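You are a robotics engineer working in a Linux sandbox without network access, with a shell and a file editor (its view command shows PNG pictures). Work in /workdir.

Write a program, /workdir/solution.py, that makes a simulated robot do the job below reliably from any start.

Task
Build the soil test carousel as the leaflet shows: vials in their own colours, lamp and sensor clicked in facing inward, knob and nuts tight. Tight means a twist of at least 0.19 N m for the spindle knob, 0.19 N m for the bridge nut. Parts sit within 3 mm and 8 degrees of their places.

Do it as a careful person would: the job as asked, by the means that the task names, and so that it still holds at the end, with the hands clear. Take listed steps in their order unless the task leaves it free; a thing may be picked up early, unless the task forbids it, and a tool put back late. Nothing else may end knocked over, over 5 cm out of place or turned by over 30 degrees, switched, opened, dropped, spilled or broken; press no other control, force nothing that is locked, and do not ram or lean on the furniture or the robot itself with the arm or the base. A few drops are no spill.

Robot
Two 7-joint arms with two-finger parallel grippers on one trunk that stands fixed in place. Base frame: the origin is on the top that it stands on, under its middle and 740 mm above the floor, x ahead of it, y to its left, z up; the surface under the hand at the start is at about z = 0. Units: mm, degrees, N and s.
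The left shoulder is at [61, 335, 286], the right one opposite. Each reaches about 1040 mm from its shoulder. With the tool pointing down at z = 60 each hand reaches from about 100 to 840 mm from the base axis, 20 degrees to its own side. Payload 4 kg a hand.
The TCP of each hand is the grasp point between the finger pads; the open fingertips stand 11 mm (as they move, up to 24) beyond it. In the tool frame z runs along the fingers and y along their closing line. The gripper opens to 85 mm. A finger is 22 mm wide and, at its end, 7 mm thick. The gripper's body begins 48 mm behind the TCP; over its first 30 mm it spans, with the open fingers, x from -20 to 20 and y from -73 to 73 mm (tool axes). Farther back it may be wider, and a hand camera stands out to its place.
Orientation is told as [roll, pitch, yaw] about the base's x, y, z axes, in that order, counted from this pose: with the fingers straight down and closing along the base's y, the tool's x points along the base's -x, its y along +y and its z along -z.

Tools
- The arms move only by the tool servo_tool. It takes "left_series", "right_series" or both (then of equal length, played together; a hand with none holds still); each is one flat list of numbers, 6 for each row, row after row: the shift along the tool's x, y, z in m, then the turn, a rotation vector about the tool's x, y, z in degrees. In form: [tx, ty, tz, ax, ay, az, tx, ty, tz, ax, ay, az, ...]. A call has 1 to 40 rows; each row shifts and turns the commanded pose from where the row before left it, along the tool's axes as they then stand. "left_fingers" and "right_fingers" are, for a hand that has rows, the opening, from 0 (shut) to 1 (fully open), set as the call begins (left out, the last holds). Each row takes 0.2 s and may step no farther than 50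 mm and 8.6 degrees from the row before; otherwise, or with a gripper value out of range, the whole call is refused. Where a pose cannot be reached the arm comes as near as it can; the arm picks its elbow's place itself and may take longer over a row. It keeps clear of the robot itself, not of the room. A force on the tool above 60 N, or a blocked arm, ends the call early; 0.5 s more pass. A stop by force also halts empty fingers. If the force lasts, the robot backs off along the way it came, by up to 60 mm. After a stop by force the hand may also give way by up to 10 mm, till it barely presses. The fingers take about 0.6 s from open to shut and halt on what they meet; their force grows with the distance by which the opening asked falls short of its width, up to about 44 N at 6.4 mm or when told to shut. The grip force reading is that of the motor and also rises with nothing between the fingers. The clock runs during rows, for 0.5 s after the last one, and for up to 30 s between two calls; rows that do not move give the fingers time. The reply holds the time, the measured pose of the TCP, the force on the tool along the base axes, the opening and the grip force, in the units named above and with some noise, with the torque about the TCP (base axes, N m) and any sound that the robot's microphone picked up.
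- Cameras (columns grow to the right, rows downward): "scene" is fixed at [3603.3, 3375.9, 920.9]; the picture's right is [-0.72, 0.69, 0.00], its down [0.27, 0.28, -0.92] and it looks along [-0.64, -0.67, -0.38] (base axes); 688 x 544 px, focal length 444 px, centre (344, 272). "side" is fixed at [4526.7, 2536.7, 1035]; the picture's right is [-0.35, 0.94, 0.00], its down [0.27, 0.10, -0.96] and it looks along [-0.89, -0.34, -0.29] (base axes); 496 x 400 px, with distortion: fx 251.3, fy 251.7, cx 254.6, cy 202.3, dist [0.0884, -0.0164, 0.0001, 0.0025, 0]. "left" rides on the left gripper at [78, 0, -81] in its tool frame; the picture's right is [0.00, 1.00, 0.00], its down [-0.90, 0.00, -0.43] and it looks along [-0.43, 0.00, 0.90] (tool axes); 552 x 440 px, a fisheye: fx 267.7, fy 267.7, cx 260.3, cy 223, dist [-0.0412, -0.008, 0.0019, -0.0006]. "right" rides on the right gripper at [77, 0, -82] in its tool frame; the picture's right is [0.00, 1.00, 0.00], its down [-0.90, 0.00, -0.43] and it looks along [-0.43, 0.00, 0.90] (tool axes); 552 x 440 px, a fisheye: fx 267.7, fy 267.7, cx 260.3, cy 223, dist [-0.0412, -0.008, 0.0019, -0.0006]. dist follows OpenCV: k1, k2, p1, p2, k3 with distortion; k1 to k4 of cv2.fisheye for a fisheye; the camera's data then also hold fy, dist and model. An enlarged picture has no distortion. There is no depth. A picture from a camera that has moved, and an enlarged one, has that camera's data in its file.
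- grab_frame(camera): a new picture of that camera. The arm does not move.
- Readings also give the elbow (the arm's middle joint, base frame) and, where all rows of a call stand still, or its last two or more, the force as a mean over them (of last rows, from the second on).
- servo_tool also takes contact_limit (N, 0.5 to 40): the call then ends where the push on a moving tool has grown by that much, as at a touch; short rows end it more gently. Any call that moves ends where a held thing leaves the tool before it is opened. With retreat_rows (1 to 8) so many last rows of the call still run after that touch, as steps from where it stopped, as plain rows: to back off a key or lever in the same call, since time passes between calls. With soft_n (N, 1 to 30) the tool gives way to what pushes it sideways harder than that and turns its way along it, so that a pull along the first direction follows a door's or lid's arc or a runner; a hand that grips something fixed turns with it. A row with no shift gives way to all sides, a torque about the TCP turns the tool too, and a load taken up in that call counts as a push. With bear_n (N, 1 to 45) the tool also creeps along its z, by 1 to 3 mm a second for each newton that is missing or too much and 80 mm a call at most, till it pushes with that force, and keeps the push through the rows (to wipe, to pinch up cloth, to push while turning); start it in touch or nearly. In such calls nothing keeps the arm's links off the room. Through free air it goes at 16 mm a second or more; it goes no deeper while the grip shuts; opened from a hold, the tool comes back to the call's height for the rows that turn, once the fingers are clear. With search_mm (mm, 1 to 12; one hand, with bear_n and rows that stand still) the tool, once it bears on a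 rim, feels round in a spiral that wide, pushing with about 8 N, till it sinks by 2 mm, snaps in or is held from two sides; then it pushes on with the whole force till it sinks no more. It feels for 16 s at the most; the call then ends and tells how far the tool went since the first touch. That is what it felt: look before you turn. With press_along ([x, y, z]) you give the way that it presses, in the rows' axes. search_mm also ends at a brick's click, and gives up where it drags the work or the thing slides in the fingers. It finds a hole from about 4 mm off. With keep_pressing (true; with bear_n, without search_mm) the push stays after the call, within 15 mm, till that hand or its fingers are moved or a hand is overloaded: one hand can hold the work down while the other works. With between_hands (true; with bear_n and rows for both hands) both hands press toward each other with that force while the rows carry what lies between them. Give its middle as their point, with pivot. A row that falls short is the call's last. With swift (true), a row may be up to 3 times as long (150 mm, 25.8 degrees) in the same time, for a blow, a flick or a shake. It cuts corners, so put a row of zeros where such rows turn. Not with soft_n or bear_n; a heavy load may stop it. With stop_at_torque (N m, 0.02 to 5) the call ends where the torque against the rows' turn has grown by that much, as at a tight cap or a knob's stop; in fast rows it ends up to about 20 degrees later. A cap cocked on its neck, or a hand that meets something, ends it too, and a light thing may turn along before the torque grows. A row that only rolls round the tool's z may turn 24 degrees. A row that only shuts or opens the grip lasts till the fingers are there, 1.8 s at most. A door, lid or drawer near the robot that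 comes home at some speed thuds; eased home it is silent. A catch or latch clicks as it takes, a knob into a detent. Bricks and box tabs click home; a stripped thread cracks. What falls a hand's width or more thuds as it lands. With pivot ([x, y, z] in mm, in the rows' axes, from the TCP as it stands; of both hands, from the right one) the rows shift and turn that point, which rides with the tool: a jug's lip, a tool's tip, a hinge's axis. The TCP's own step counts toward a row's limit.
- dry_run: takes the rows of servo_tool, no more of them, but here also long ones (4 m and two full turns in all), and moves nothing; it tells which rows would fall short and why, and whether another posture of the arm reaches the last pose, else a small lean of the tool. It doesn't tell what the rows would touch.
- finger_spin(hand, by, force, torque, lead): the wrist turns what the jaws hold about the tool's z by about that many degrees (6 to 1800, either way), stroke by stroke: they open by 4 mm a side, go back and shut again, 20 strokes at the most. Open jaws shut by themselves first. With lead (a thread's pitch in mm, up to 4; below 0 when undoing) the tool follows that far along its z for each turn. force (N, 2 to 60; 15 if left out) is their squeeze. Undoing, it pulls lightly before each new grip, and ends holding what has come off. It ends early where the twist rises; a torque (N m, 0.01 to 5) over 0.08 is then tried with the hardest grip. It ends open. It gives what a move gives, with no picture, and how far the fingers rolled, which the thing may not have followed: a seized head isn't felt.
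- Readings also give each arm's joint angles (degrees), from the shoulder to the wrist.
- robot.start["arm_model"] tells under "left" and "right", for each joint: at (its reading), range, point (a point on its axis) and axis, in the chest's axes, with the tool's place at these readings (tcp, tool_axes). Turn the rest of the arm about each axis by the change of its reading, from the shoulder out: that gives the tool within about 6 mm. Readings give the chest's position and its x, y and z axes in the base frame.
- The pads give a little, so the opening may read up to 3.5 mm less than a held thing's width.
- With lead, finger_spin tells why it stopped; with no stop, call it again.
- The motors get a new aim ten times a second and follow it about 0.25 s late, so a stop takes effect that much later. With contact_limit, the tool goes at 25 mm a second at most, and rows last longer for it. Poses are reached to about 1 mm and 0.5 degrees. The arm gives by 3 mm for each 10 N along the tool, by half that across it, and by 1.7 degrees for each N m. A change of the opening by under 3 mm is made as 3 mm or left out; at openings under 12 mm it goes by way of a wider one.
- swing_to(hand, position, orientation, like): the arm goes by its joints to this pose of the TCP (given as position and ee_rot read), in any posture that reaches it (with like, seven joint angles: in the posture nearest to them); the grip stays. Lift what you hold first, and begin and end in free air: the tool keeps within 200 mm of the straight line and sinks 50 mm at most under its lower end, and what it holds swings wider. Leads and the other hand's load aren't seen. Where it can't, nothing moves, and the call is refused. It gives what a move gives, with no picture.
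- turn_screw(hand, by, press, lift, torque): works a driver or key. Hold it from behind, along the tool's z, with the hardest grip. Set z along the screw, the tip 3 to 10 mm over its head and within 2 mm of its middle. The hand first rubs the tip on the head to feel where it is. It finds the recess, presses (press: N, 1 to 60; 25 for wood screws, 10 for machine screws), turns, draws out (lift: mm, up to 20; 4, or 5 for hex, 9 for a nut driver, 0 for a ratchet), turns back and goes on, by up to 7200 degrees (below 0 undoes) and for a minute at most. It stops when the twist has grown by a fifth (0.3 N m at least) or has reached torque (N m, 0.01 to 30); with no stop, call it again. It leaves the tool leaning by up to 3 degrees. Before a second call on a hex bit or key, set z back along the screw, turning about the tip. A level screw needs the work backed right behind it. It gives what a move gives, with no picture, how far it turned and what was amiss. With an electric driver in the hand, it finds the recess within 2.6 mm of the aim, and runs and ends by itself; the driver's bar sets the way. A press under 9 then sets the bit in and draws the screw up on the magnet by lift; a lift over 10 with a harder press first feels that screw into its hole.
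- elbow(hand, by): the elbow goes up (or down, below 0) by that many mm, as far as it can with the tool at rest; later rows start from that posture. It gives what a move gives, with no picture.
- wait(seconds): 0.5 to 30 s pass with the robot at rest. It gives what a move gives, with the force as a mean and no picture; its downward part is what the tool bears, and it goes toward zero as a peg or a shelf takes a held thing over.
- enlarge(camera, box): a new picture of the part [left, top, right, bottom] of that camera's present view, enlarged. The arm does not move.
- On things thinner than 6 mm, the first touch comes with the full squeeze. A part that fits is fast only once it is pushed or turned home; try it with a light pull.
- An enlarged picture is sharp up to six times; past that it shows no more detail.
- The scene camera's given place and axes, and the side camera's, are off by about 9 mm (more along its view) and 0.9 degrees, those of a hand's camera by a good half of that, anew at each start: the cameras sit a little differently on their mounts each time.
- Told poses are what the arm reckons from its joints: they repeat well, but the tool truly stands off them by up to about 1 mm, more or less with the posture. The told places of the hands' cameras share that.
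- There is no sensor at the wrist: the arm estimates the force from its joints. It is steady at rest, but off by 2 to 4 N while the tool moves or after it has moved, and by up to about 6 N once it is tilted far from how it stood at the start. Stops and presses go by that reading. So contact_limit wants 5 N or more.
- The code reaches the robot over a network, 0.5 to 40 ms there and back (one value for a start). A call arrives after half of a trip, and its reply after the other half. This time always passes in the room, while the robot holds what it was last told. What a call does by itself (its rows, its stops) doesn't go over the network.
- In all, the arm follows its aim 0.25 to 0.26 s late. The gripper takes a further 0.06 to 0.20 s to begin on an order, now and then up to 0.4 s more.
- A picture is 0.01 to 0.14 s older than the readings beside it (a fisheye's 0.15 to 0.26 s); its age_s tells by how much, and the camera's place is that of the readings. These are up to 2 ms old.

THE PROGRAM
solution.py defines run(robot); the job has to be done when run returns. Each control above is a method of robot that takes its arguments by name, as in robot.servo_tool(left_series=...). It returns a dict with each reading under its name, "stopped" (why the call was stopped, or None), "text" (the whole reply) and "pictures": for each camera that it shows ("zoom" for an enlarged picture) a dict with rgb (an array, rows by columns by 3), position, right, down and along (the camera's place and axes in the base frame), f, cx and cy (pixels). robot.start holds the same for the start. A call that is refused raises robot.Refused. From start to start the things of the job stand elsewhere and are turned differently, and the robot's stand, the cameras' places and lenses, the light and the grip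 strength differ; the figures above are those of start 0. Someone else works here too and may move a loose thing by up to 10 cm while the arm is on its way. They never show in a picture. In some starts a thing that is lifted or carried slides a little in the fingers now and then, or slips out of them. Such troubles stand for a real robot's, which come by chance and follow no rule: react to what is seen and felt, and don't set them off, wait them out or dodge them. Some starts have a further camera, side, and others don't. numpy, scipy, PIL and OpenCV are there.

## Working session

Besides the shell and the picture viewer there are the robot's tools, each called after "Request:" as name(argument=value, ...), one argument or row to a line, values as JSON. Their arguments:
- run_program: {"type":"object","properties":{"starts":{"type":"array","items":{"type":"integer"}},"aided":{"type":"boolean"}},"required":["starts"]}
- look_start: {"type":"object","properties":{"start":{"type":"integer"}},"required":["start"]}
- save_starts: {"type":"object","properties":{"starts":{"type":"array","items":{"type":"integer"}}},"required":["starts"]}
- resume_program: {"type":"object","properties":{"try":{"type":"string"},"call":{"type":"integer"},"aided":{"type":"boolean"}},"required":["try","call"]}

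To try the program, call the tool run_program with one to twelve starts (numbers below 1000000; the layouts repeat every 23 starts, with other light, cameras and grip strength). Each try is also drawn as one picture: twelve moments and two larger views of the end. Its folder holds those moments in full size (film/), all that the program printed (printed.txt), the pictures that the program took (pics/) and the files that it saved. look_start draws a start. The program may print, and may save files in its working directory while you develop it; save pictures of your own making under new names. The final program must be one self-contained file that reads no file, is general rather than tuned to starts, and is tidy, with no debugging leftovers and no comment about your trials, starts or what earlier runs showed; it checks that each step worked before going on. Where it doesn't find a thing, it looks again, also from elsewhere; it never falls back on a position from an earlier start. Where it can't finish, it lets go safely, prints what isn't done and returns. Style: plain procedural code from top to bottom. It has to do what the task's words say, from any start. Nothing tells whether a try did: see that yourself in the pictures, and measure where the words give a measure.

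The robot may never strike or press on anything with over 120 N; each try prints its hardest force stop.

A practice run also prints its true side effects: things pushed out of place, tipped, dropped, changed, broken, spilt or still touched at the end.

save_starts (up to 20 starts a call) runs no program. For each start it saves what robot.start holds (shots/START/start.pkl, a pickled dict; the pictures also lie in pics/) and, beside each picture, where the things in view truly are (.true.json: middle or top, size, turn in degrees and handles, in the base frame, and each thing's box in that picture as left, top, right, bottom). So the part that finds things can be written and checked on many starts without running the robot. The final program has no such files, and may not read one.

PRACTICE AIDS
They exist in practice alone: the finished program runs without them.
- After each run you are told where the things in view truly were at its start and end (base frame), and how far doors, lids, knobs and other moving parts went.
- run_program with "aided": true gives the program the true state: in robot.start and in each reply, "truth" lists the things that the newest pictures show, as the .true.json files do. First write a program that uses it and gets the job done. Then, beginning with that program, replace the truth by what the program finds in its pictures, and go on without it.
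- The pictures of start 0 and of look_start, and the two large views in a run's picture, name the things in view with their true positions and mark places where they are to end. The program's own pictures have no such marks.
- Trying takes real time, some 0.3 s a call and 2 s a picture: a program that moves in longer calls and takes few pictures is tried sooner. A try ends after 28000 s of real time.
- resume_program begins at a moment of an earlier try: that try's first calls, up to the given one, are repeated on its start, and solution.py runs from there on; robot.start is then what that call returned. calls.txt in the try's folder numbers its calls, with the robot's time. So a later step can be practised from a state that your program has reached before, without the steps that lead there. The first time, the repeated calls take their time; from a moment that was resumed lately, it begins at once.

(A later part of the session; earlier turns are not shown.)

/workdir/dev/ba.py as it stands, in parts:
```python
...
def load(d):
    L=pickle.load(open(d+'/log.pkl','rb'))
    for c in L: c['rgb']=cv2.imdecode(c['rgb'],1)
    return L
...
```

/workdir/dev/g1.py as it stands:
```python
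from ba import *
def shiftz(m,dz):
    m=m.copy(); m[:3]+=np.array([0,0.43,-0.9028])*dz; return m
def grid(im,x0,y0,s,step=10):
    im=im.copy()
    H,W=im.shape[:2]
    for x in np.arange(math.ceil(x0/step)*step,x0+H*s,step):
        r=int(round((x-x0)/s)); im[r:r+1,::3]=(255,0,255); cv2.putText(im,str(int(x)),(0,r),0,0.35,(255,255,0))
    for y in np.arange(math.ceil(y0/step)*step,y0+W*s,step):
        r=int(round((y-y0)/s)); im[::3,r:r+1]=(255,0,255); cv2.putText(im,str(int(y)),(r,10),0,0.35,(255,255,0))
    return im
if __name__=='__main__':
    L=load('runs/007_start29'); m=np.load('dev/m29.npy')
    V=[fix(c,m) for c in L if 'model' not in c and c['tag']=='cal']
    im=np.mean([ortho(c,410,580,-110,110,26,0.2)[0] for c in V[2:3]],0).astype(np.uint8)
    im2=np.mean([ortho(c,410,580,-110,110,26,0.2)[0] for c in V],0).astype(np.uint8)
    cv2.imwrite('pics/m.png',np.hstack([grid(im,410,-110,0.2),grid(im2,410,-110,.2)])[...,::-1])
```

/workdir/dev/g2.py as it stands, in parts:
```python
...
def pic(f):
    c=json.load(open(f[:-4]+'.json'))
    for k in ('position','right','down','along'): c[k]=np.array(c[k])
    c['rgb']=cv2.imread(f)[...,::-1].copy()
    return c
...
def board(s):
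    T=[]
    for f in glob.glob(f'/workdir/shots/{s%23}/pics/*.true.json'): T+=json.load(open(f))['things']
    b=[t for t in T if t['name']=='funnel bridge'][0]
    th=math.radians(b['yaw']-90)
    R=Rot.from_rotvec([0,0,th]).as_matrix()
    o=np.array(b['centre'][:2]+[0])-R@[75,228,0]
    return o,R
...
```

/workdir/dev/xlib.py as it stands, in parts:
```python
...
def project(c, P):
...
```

View /workdir/pics/m.png

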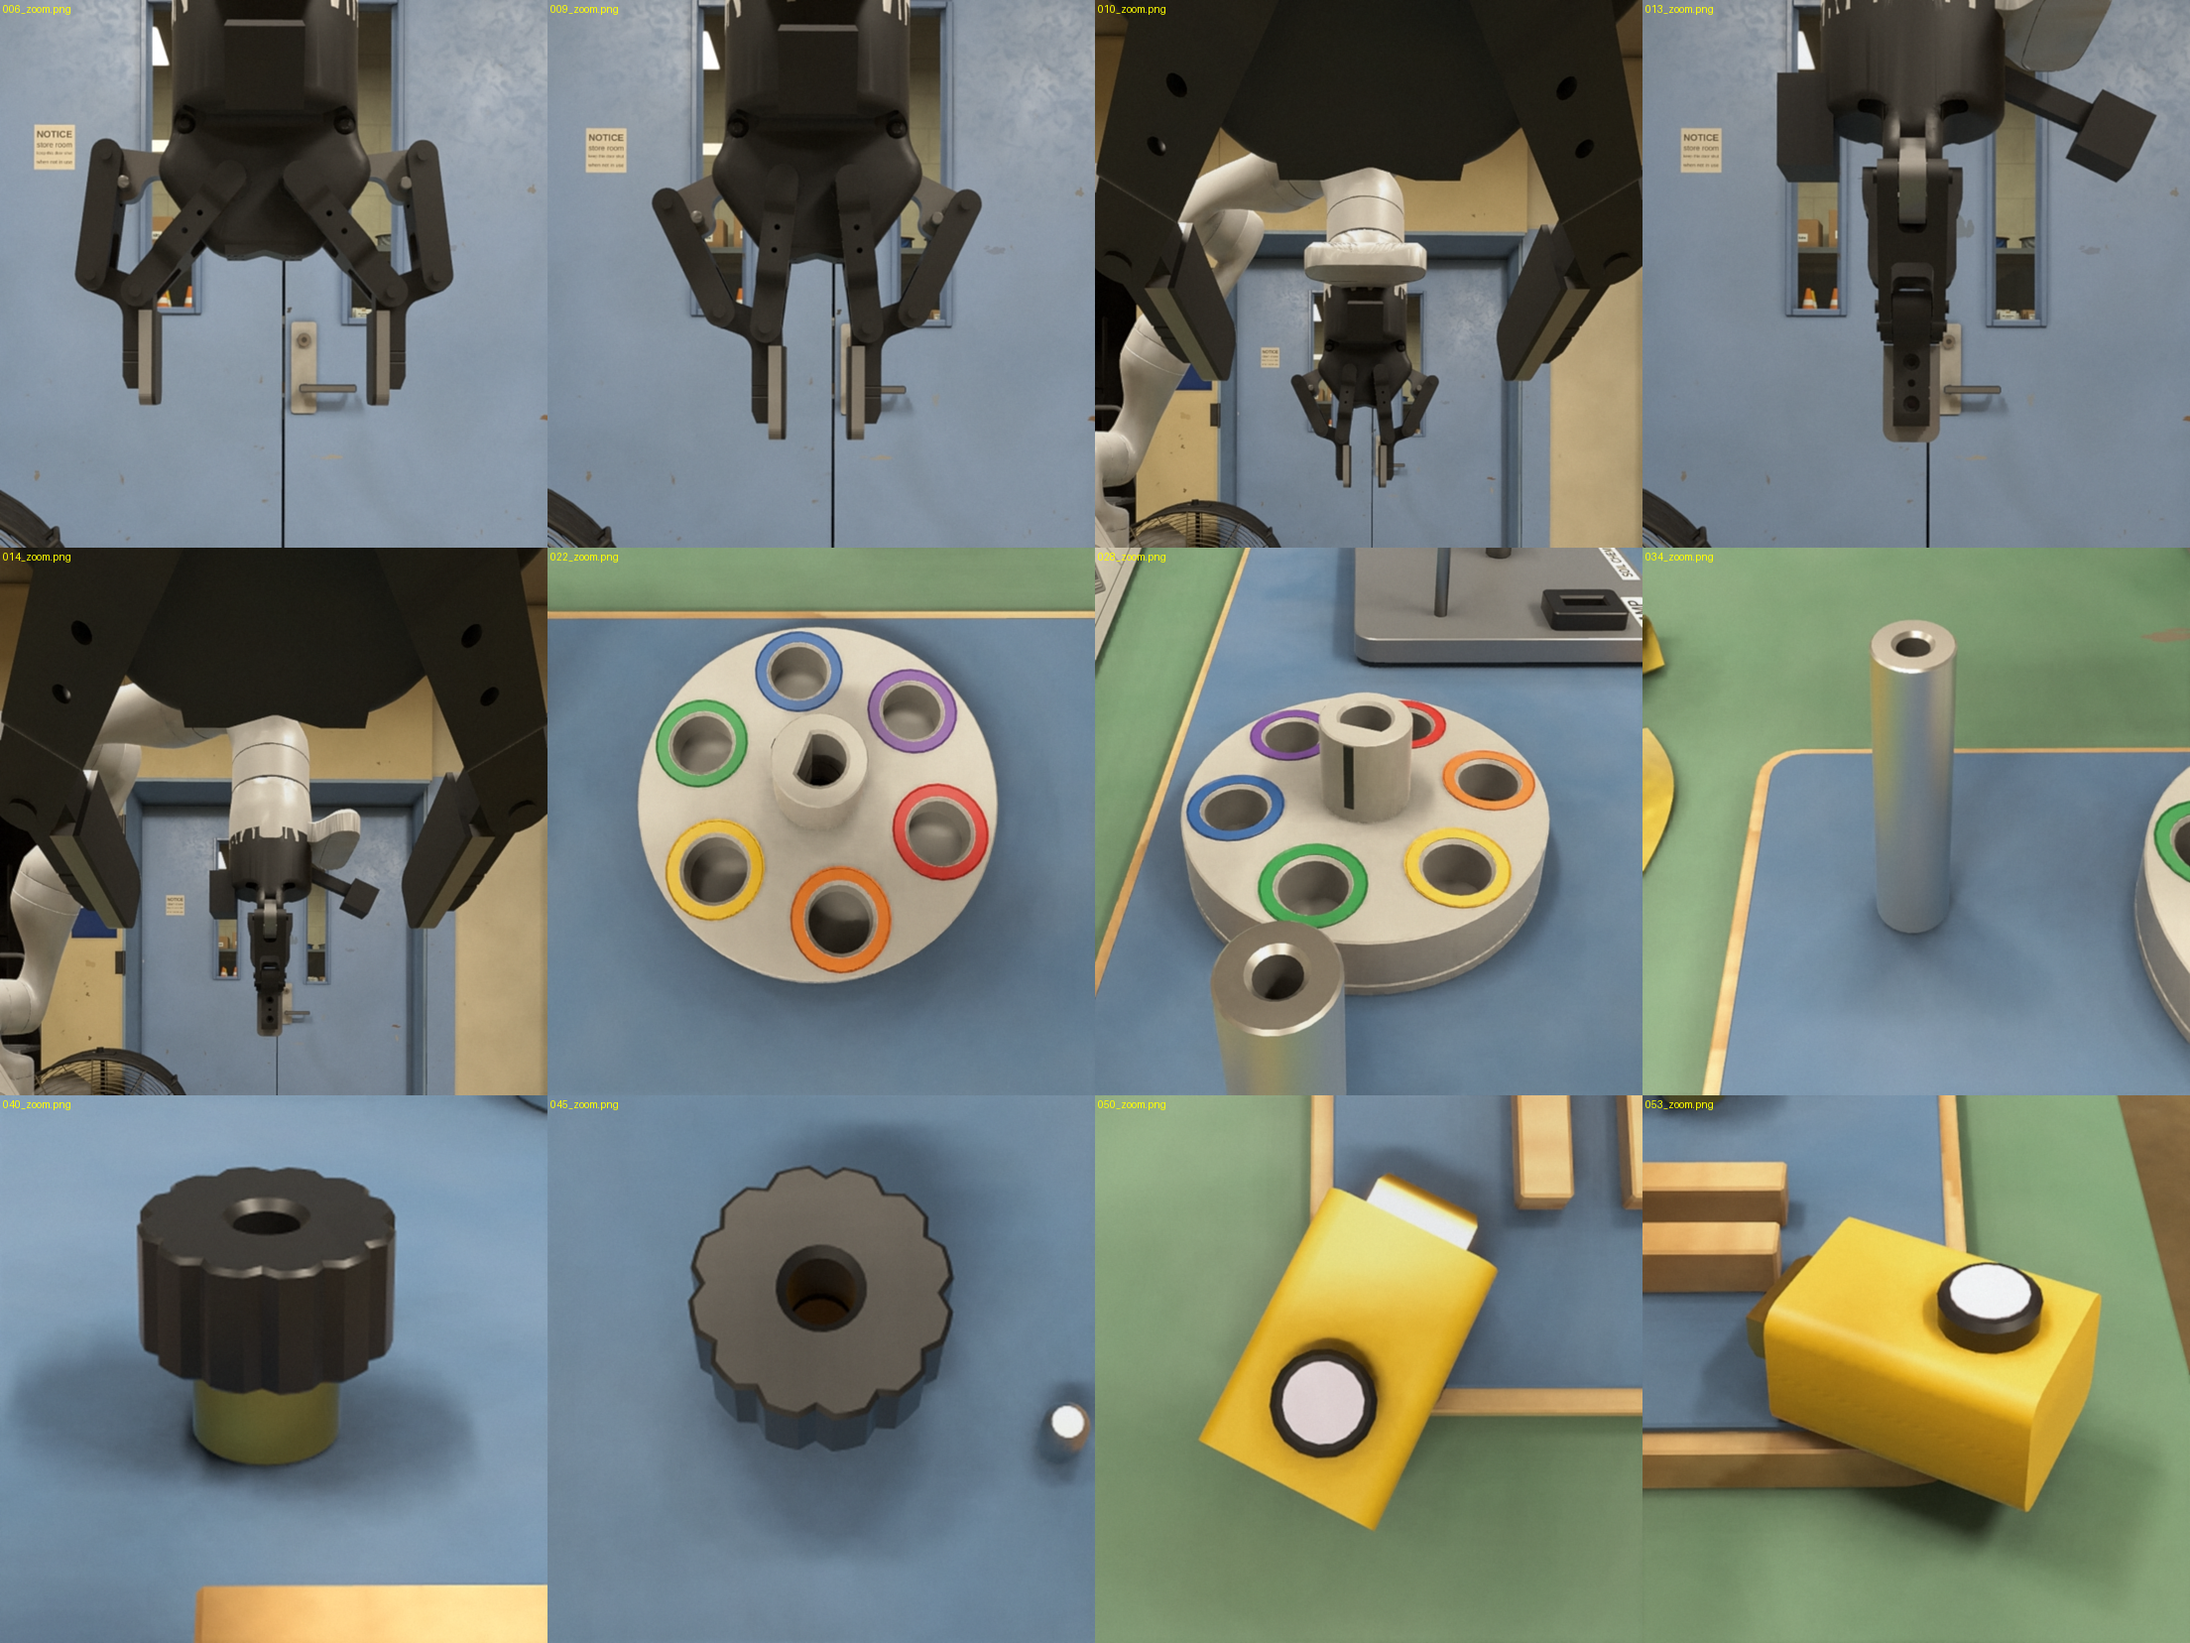

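View /workdir/pics/m2.png

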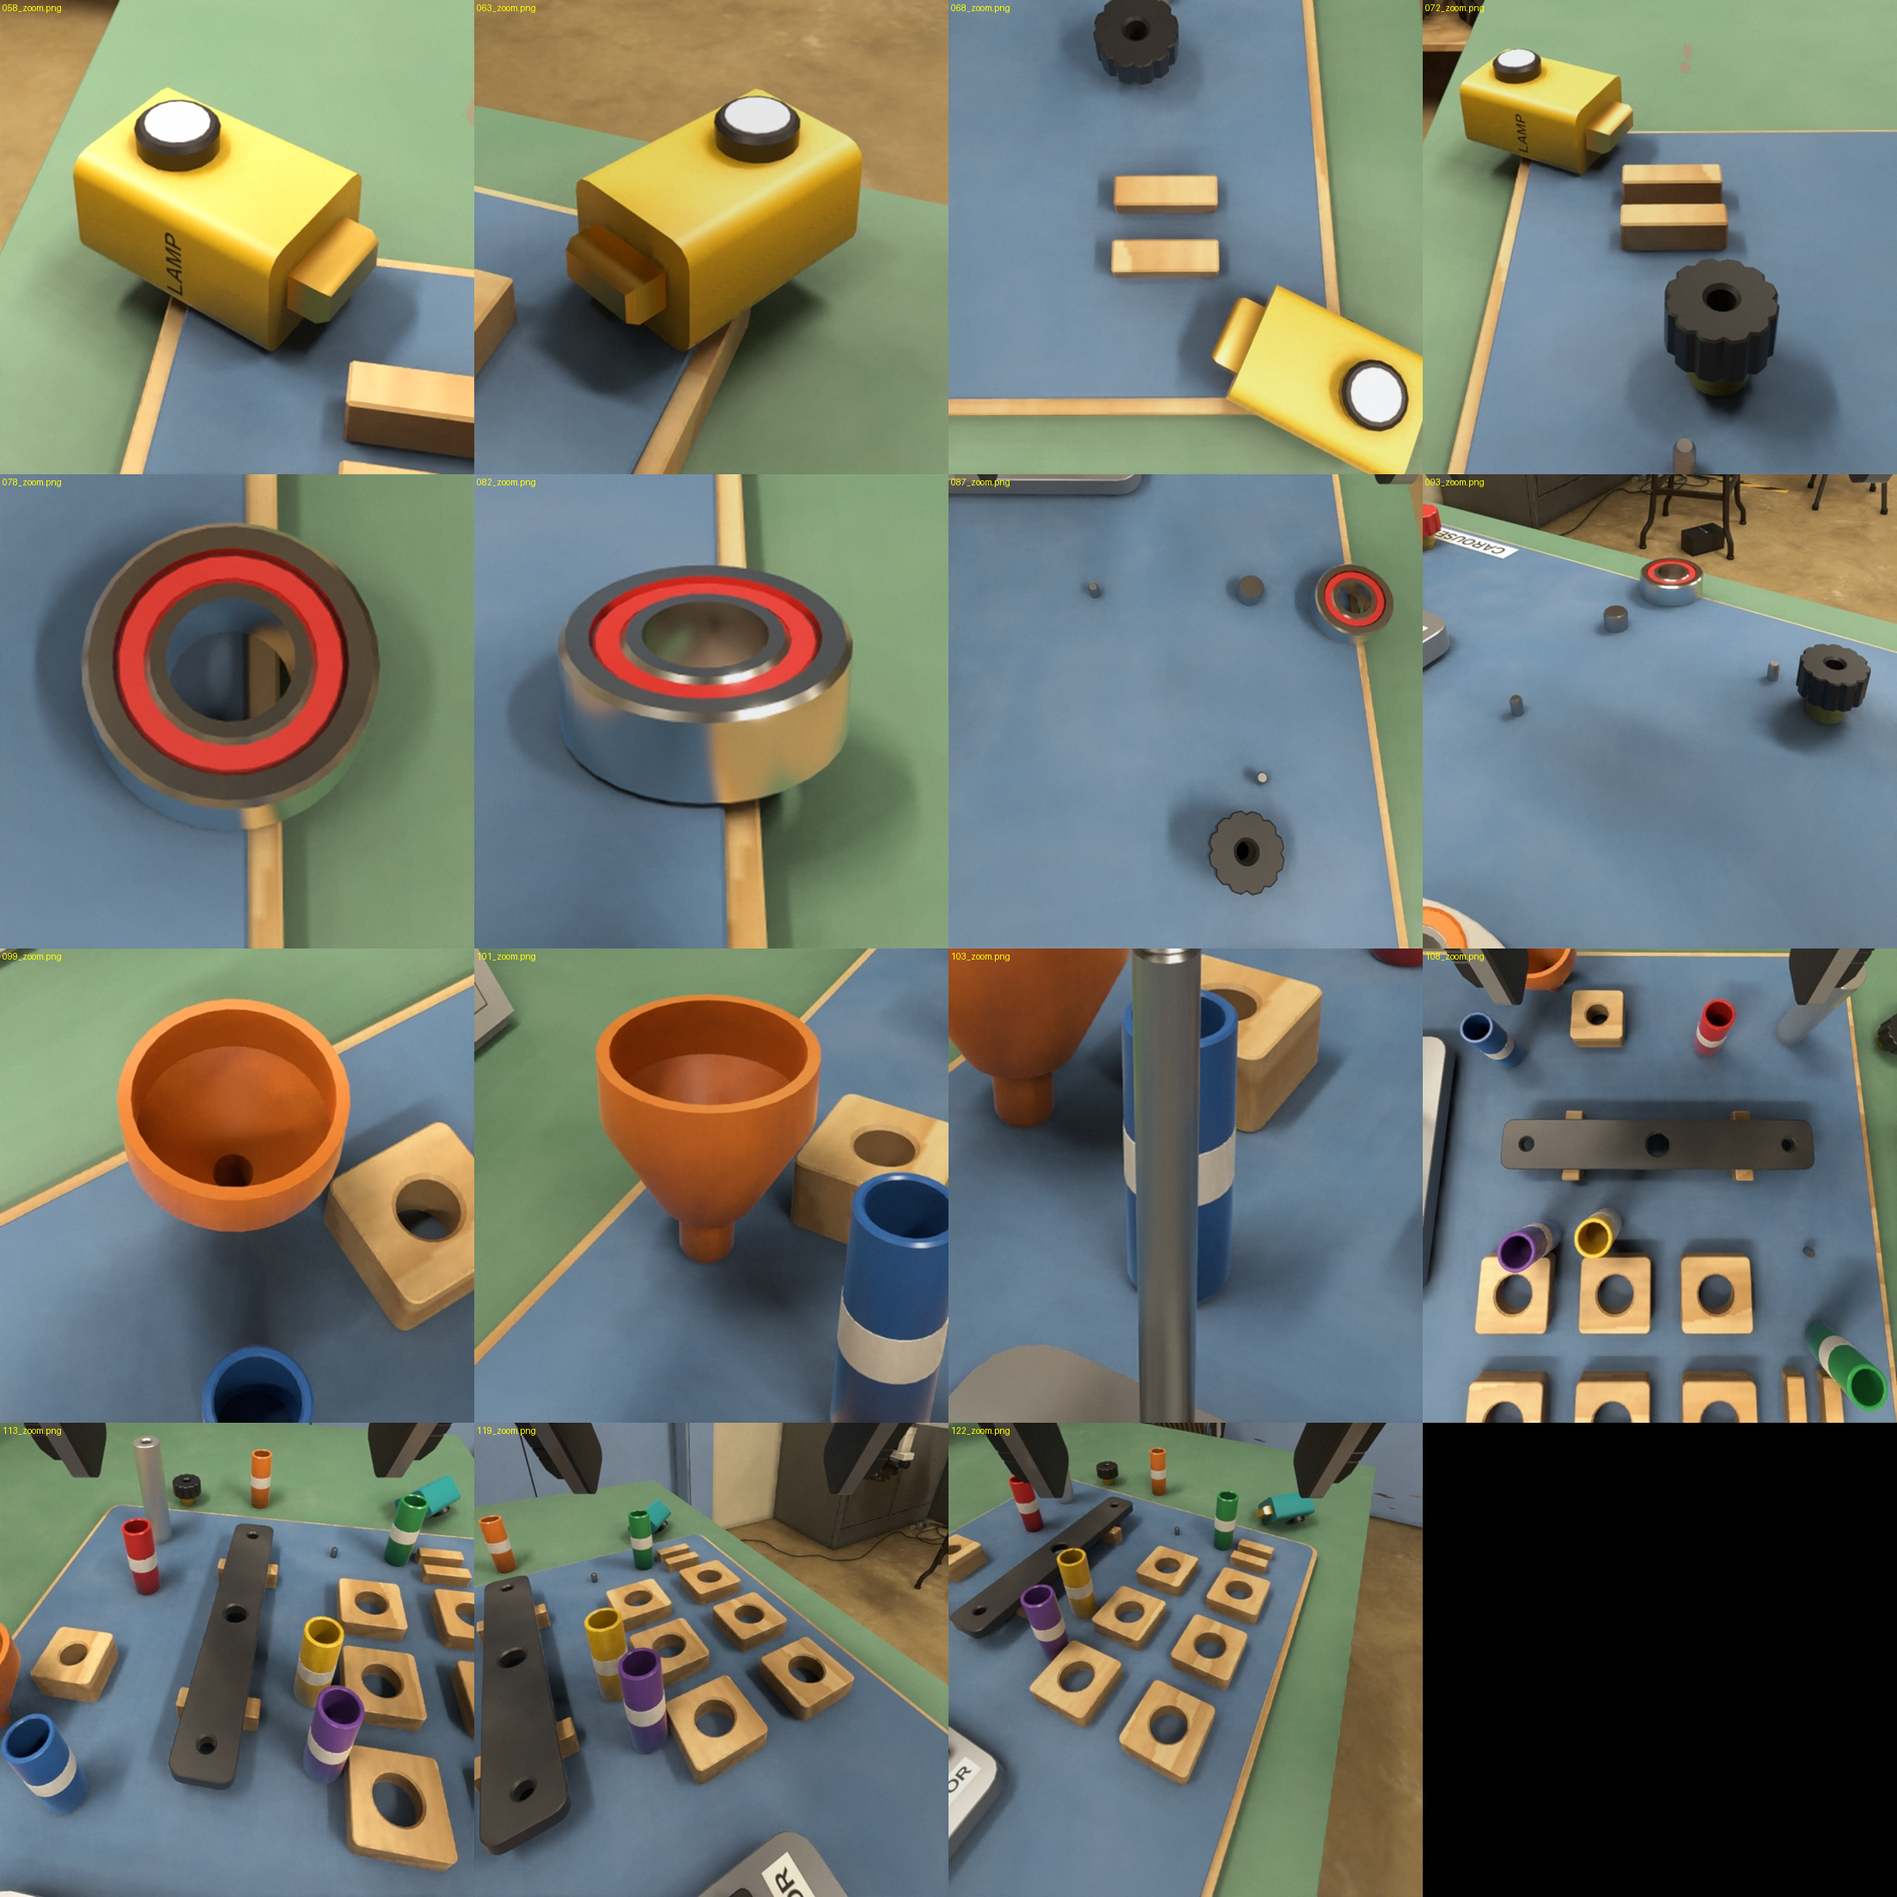

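```bash
cd /workdir && cat > dev/g4.py <<'E'
from g2 import *
def plane(c,o,ex,ey,a0,a1,b0,b1,s,step=5):
    A,B=np.meshgrid(np.arange(a0,a1,s),np.arange(b0,b1,s),indexing='ij')
    P=np.array(o,float)+A[...,None]*np.array(ex,float)+B[...,None]*np.array(ey,float)
    u=project(c,P).astype(np.float32)
    return grid(cv2.remap(c['rgb'],u[...,0],u[...,1],cv2.INTER_CUBIC),a0,b0,s,step)
def side(c,o,a0,a1,b,s,step=5):
    d=np.array(o,float)-c['position'];d[2]=0;d/=np.linalg.norm(d)
    return plane(c,o,[0,0,-1],[d[1],-d[0],0],-a1,-a0,-b,b,s,step)
def sheet(ims,out,width=2200):
    rows=[[]]
    for i in ims:
        if sum(k.shape[1] for k in rows[-1])+i.shape[1]>width: rows.append([])
        rows[-1].append(i)
    W=np.zeros((sum(max(k.shape[0] for k in r) for r in rows),width,3),np.uint8);y=0
    for r in rows:
        x=0
        for k in r: W[y:y+k.shape[0],x:x+k.shape[1]]=k;x+=k.shape[1]
        y+=max(k.shape[0] for k in r)
    cv2.imwrite(out,W[...,::-1])
m29=np.load('dev/m29.npy')
P8=lambda n:fix(pic(f'runs/008_start29/pics/{n:03d}_zoom.png'),m29)
if __name__=='__main__':
    ims=[]
    for n in (6,9,13): ims.append(plane(P8(n),[500,40,290],[0,0,-1],[1,0,0],-160,35,-105,105,0.3,10))
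    ims.append(plane(P8(14),[500,40,290],[0,0,-1],[1,0,0],-340,35,-130,130,0.6,20))
    ims.append(plane(P8(10),[500,40,290],[0,0,-1],[1,0,0],-340,35,-130,130,0.6,20))
    ims.append(side(P8(40),[601,-255,11],-8,32,18,0.07,2))
    ims.append(side(P8(101),[367,158,11],-8,65,28,0.12,4))
    sheet(ims,'pics/m.png')
E
python3 dev/g4.py
```

```text
(no output)
```

View /workdir/pics/m.png

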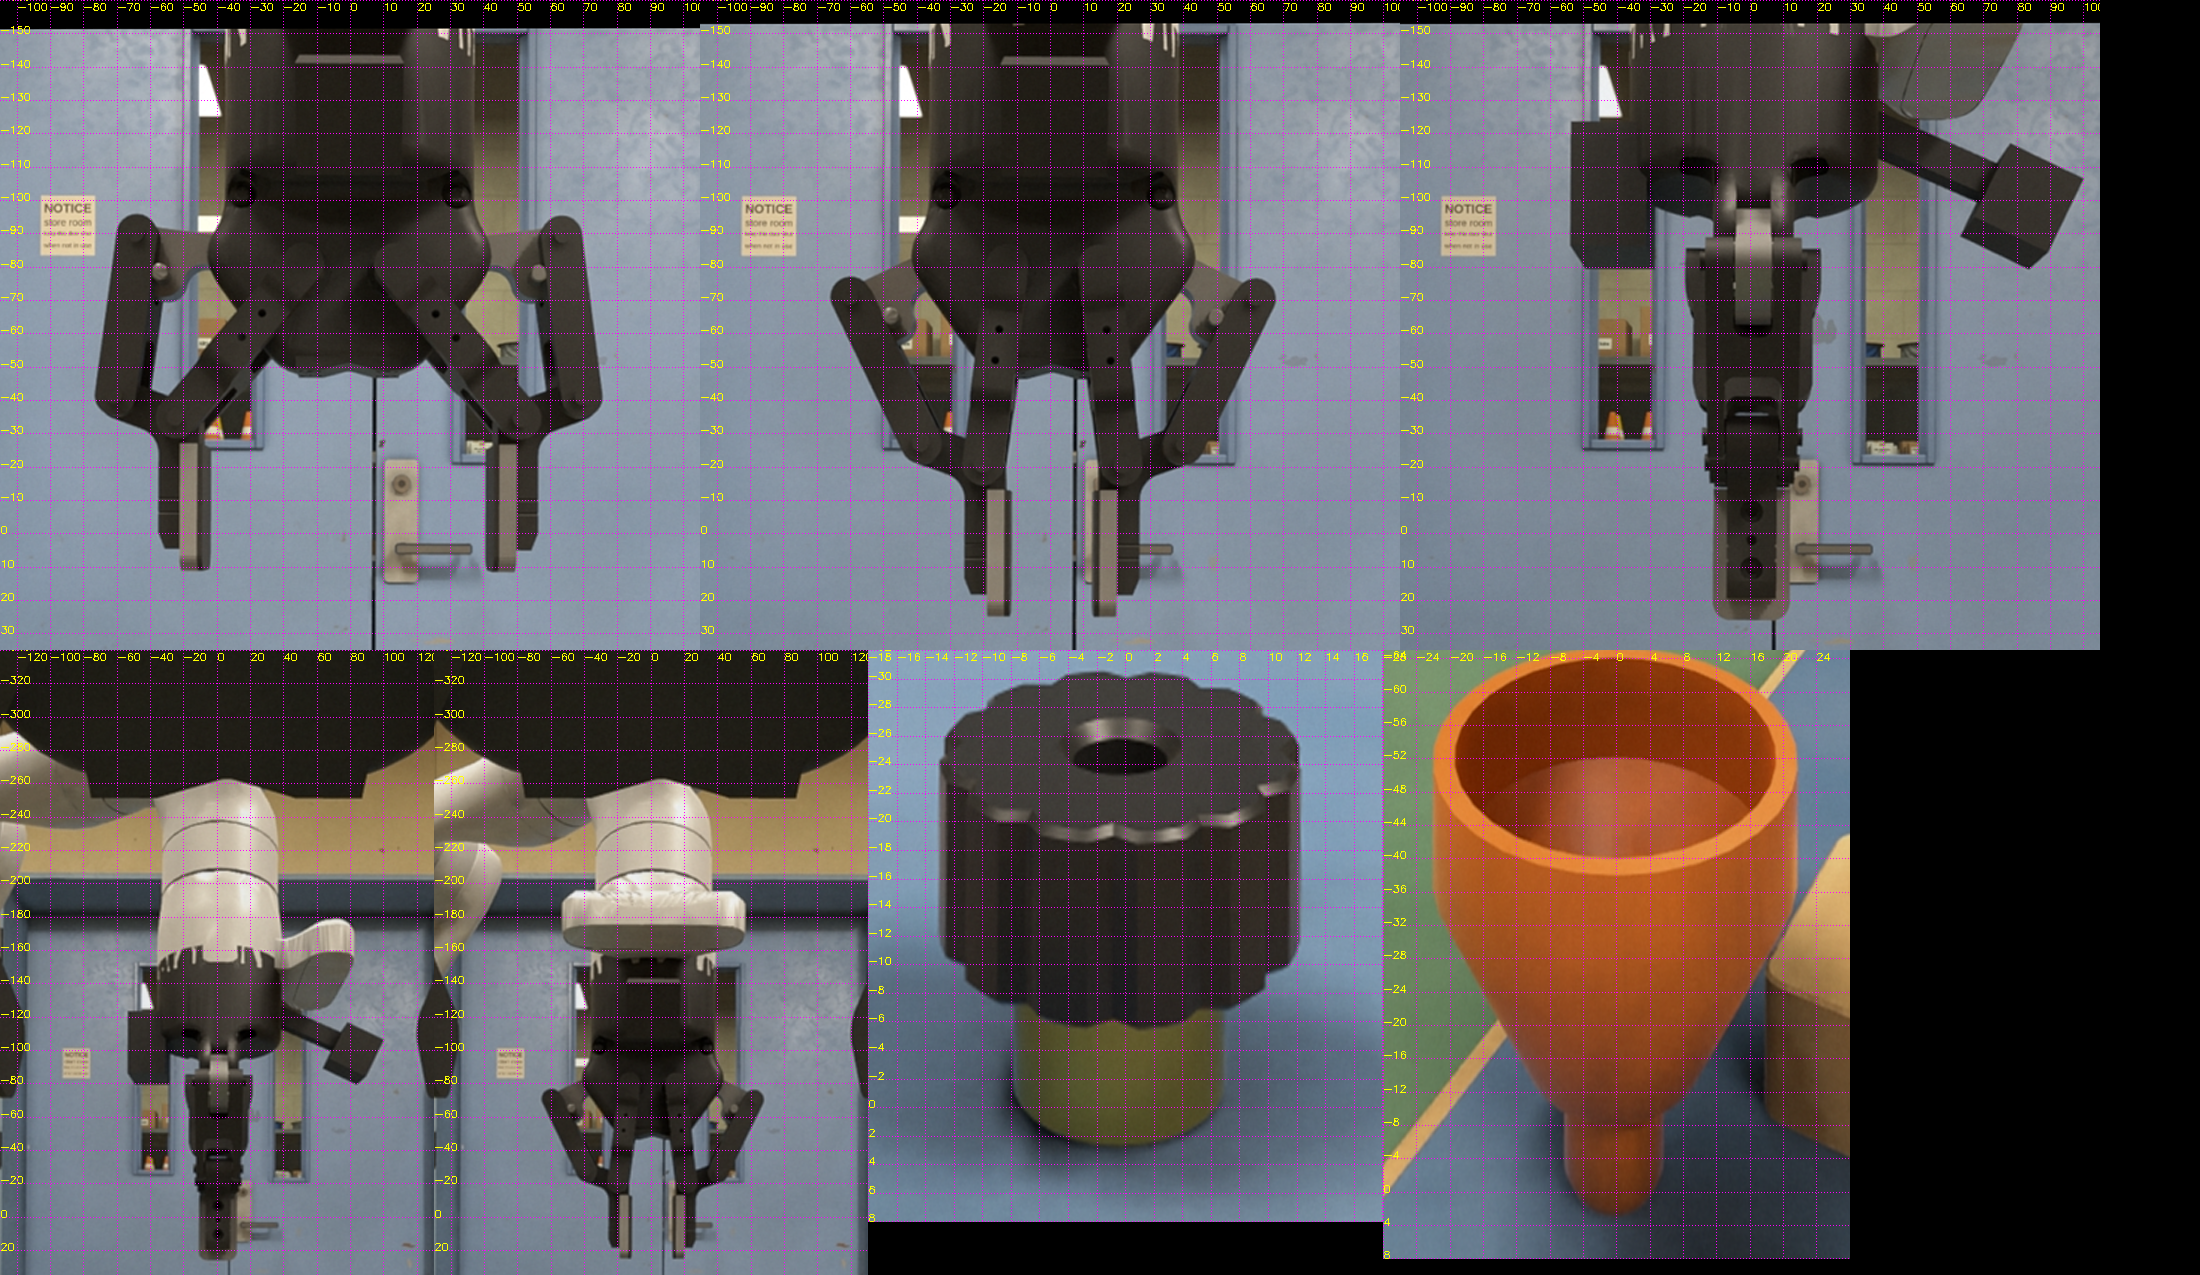

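```bash
cd /workdir && cat > dev/g5.py <<'E'
from g4 import *
P7=lambda n:fix(pic(sorted(glob.glob('runs/007_start29/pics/*png'))[4+n]),m29)
ims=[]
ims.append(side(P7(27),[487.5,0,26],-8,85,14,0.13,4))
ims.append(side(P7(31),[487.5,0,26],-8,85,14,0.13,4))
ims.append(side(P7(32),[448.7,-73.7,26],-8,115,14,0.17,4))
ims.append(side(P8(103),[417,133,11],-8,65,16,0.11,4))
ims.append(side(P8(113),[409,260,11],-8,65,16,0.11,4))
ims.append(side(P8(28),[413,-206,11],-30,65,62,0.14,4))
ims.append(plane(P8(22),[413,-206,11+22],[1,0,0],[0,1,0],-60,60,-60,60,0.18,10))
ims.append(plane(P8(78),[654,-157,23],[1,0,0],[0,1,0],-20,20,-20,20,0.07,2))
a=math.radians(-64)
ims.append(plane(P8(50),[649,-351,36],[math.cos(a),math.sin(a),0],[-math.sin(a),math.cos(a),0],-32,32,-22,22,0.1,4))
ims.append(plane(P8(58),[649,-351,23],[math.cos(a),math.sin(a),0],[-math.sin(a),math.cos(a),0],-32,32,-22,22,0.1,4))
sheet(ims,'pics/m.png')
E
python3 dev/g5.py
```

```text
(no output)
```

View /workdir/pics/m.png

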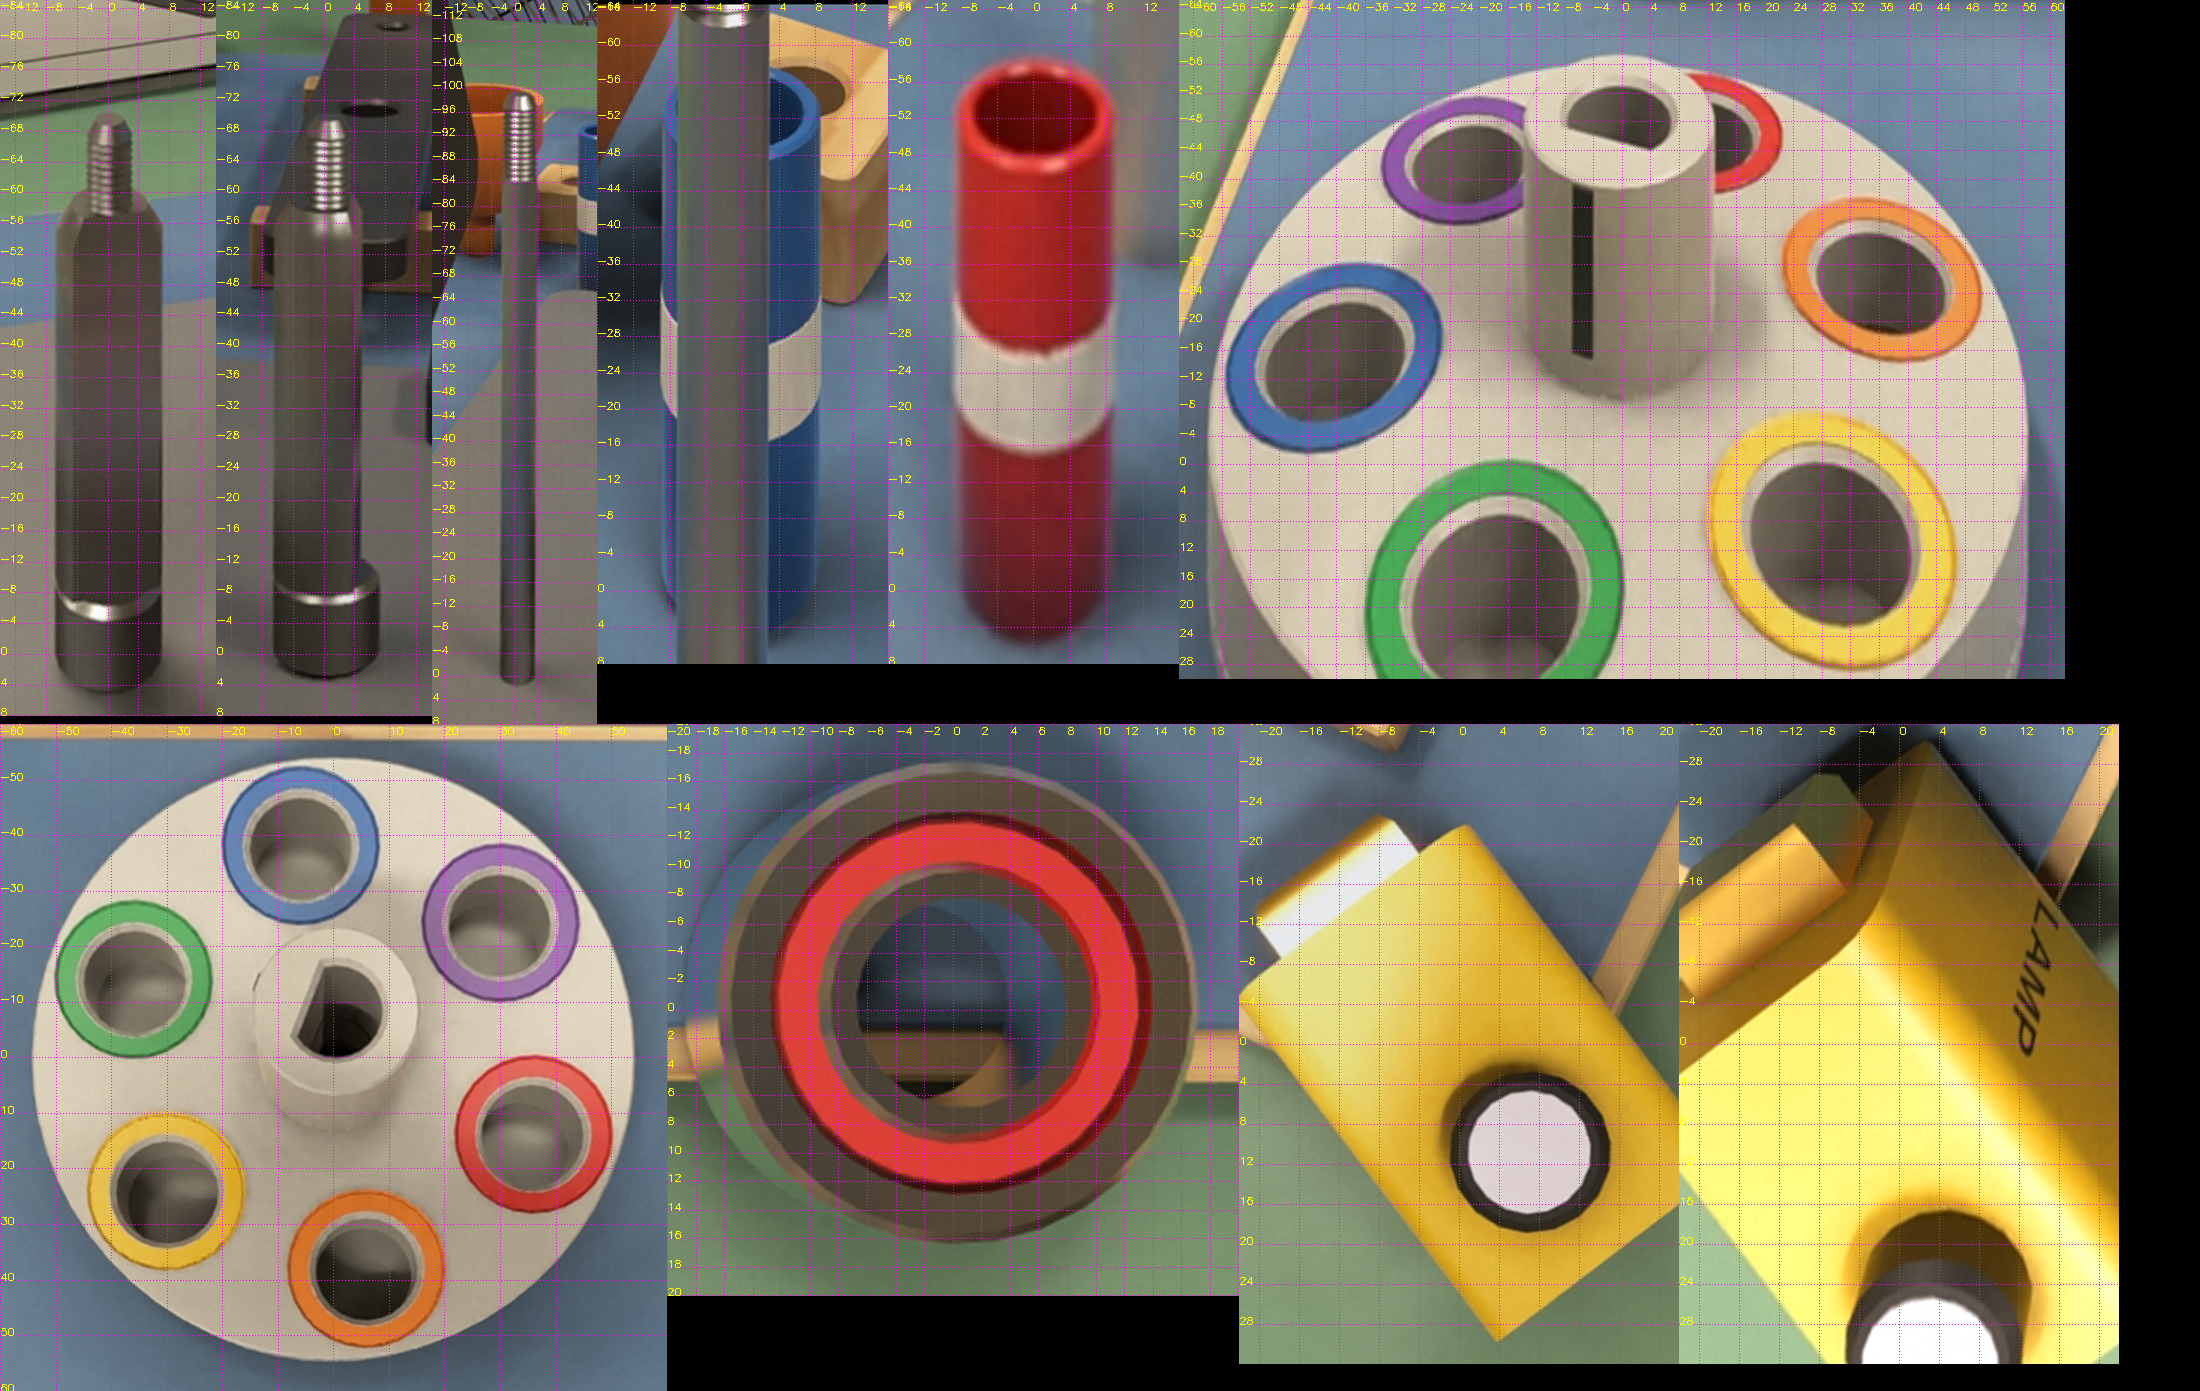

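```bash
cd /workdir
cat > dev/c1.py <<'E'
from g2 import *
for s in range(23):
    o,R=board(s); out=[]
    for h in('right','left'):
        c=pic(f'shots/{s}/pics/000_{h}.png')
        for P in ([[100,125,11],[30,150,11],[0,90,11],[210,50,11],[210,-50,11],[120,300,11],[180,-130,11],[-20,-60,11]],[[-90,260,0],[-85,300,0],[280,0,0],[280,60,0],[-85,-280,0],[100,450,0]]):
            u=project(c,np.array(P)@R.T+o).round().astype(int)
            u=u[(np.hypot(u[:,0]-260,u[:,1]-223)<250)&(u[:,1]<290)&(u[:,1]>0)]
            out.append(np.median(c['rgb'][u[:,1],u[:,0]],0).astype(int).tolist() if len(u) else None)
    print(s,out)
ims=[cv2.resize(pic(f'shots/{s}/pics/000_{h}.png')['rgb'][:330],None,fx=2,fy=2,interpolation=cv2.INTER_CUBIC) for s,h in((14,'left'),(13,'right'),(20,'right'),(22,'left'))]
cv2.imwrite('pics/m.png',np.vstack([np.hstack(ims[:2]),np.hstack(ims[2:])])[...,::-1])
E
python3 dev/c1.py
```

```text
0 [[120, 148, 172], [145, 178, 140], [132, 157, 163], [177, 204, 156]]
1 [[113, 135, 152], [123, 151, 106], [151, 179, 202], [176, 210, 159]]
2 [[127, 151, 170], [190, 208, 172], [137, 162, 179], [175, 207, 162]]
3 [[109, 135, 152], [140, 167, 127], [124, 141, 159], [188, 168, 135]]
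4 [[95, 114, 132], [120, 152, 112], [118, 137, 148], [140, 166, 124]]
5 [[135, 146, 157], [156, 168, 119], [135, 161, 177], [134, 167, 122]]
6 [[112, 137, 155], [127, 157, 116], [110, 130, 147], [128, 153, 115]]
7 [[93, 114, 133], [100, 128, 94], [132, 156, 174], [147, 177, 136]]
8 [[132, 159, 181], [174, 199, 158], [114, 142, 164], [148, 178, 140]]
9 [[109, 132, 143], [121, 151, 107], [142, 174, 202], [161, 201, 158]]
10 [[151, 157, 172], [183, 206, 154], [120, 138, 147], [150, 178, 137]]
11 [[94, 116, 137], [122, 158, 117], [113, 137, 168], [133, 160, 130]]
12 [[112, 136, 155], [116, 146, 104], [145, 168, 191], [155, 176, 135]]
13 [[129, 150, 170], [165, 185, 161], [132, 151, 167], [160, 179, 142]]
14 [[92, 116, 134], [116, 151, 110], [220, 254, 255], [250, 255, 246]]
15 [[121, 135, 151], [136, 159, 115], [117, 135, 153], [137, 164, 123]]
16 [[105, 127, 142], [122, 149, 107], [127, 152, 175], [153, 185, 141]]
17 [[116, 141, 159], [133, 163, 121], [115, 136, 151], [136, 165, 130]]
18 [[128, 151, 169], [181, 210, 163], [144, 170, 190], [153, 185, 139]]
19 [[129, 154, 174], [143, 172, 129], [117, 140, 157], [132, 160, 120]]
20 [[120, 139, 152], [151, 177, 135], [141, 166, 185], [173, 203, 158]]
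21 [[69, 90, 107], [112, 137, 104], [133, 156, 178], [149, 186, 145]]
22 [[114, 147, 175], [165, 202, 164], [132, 158, 180], [154, 189, 146]]
```

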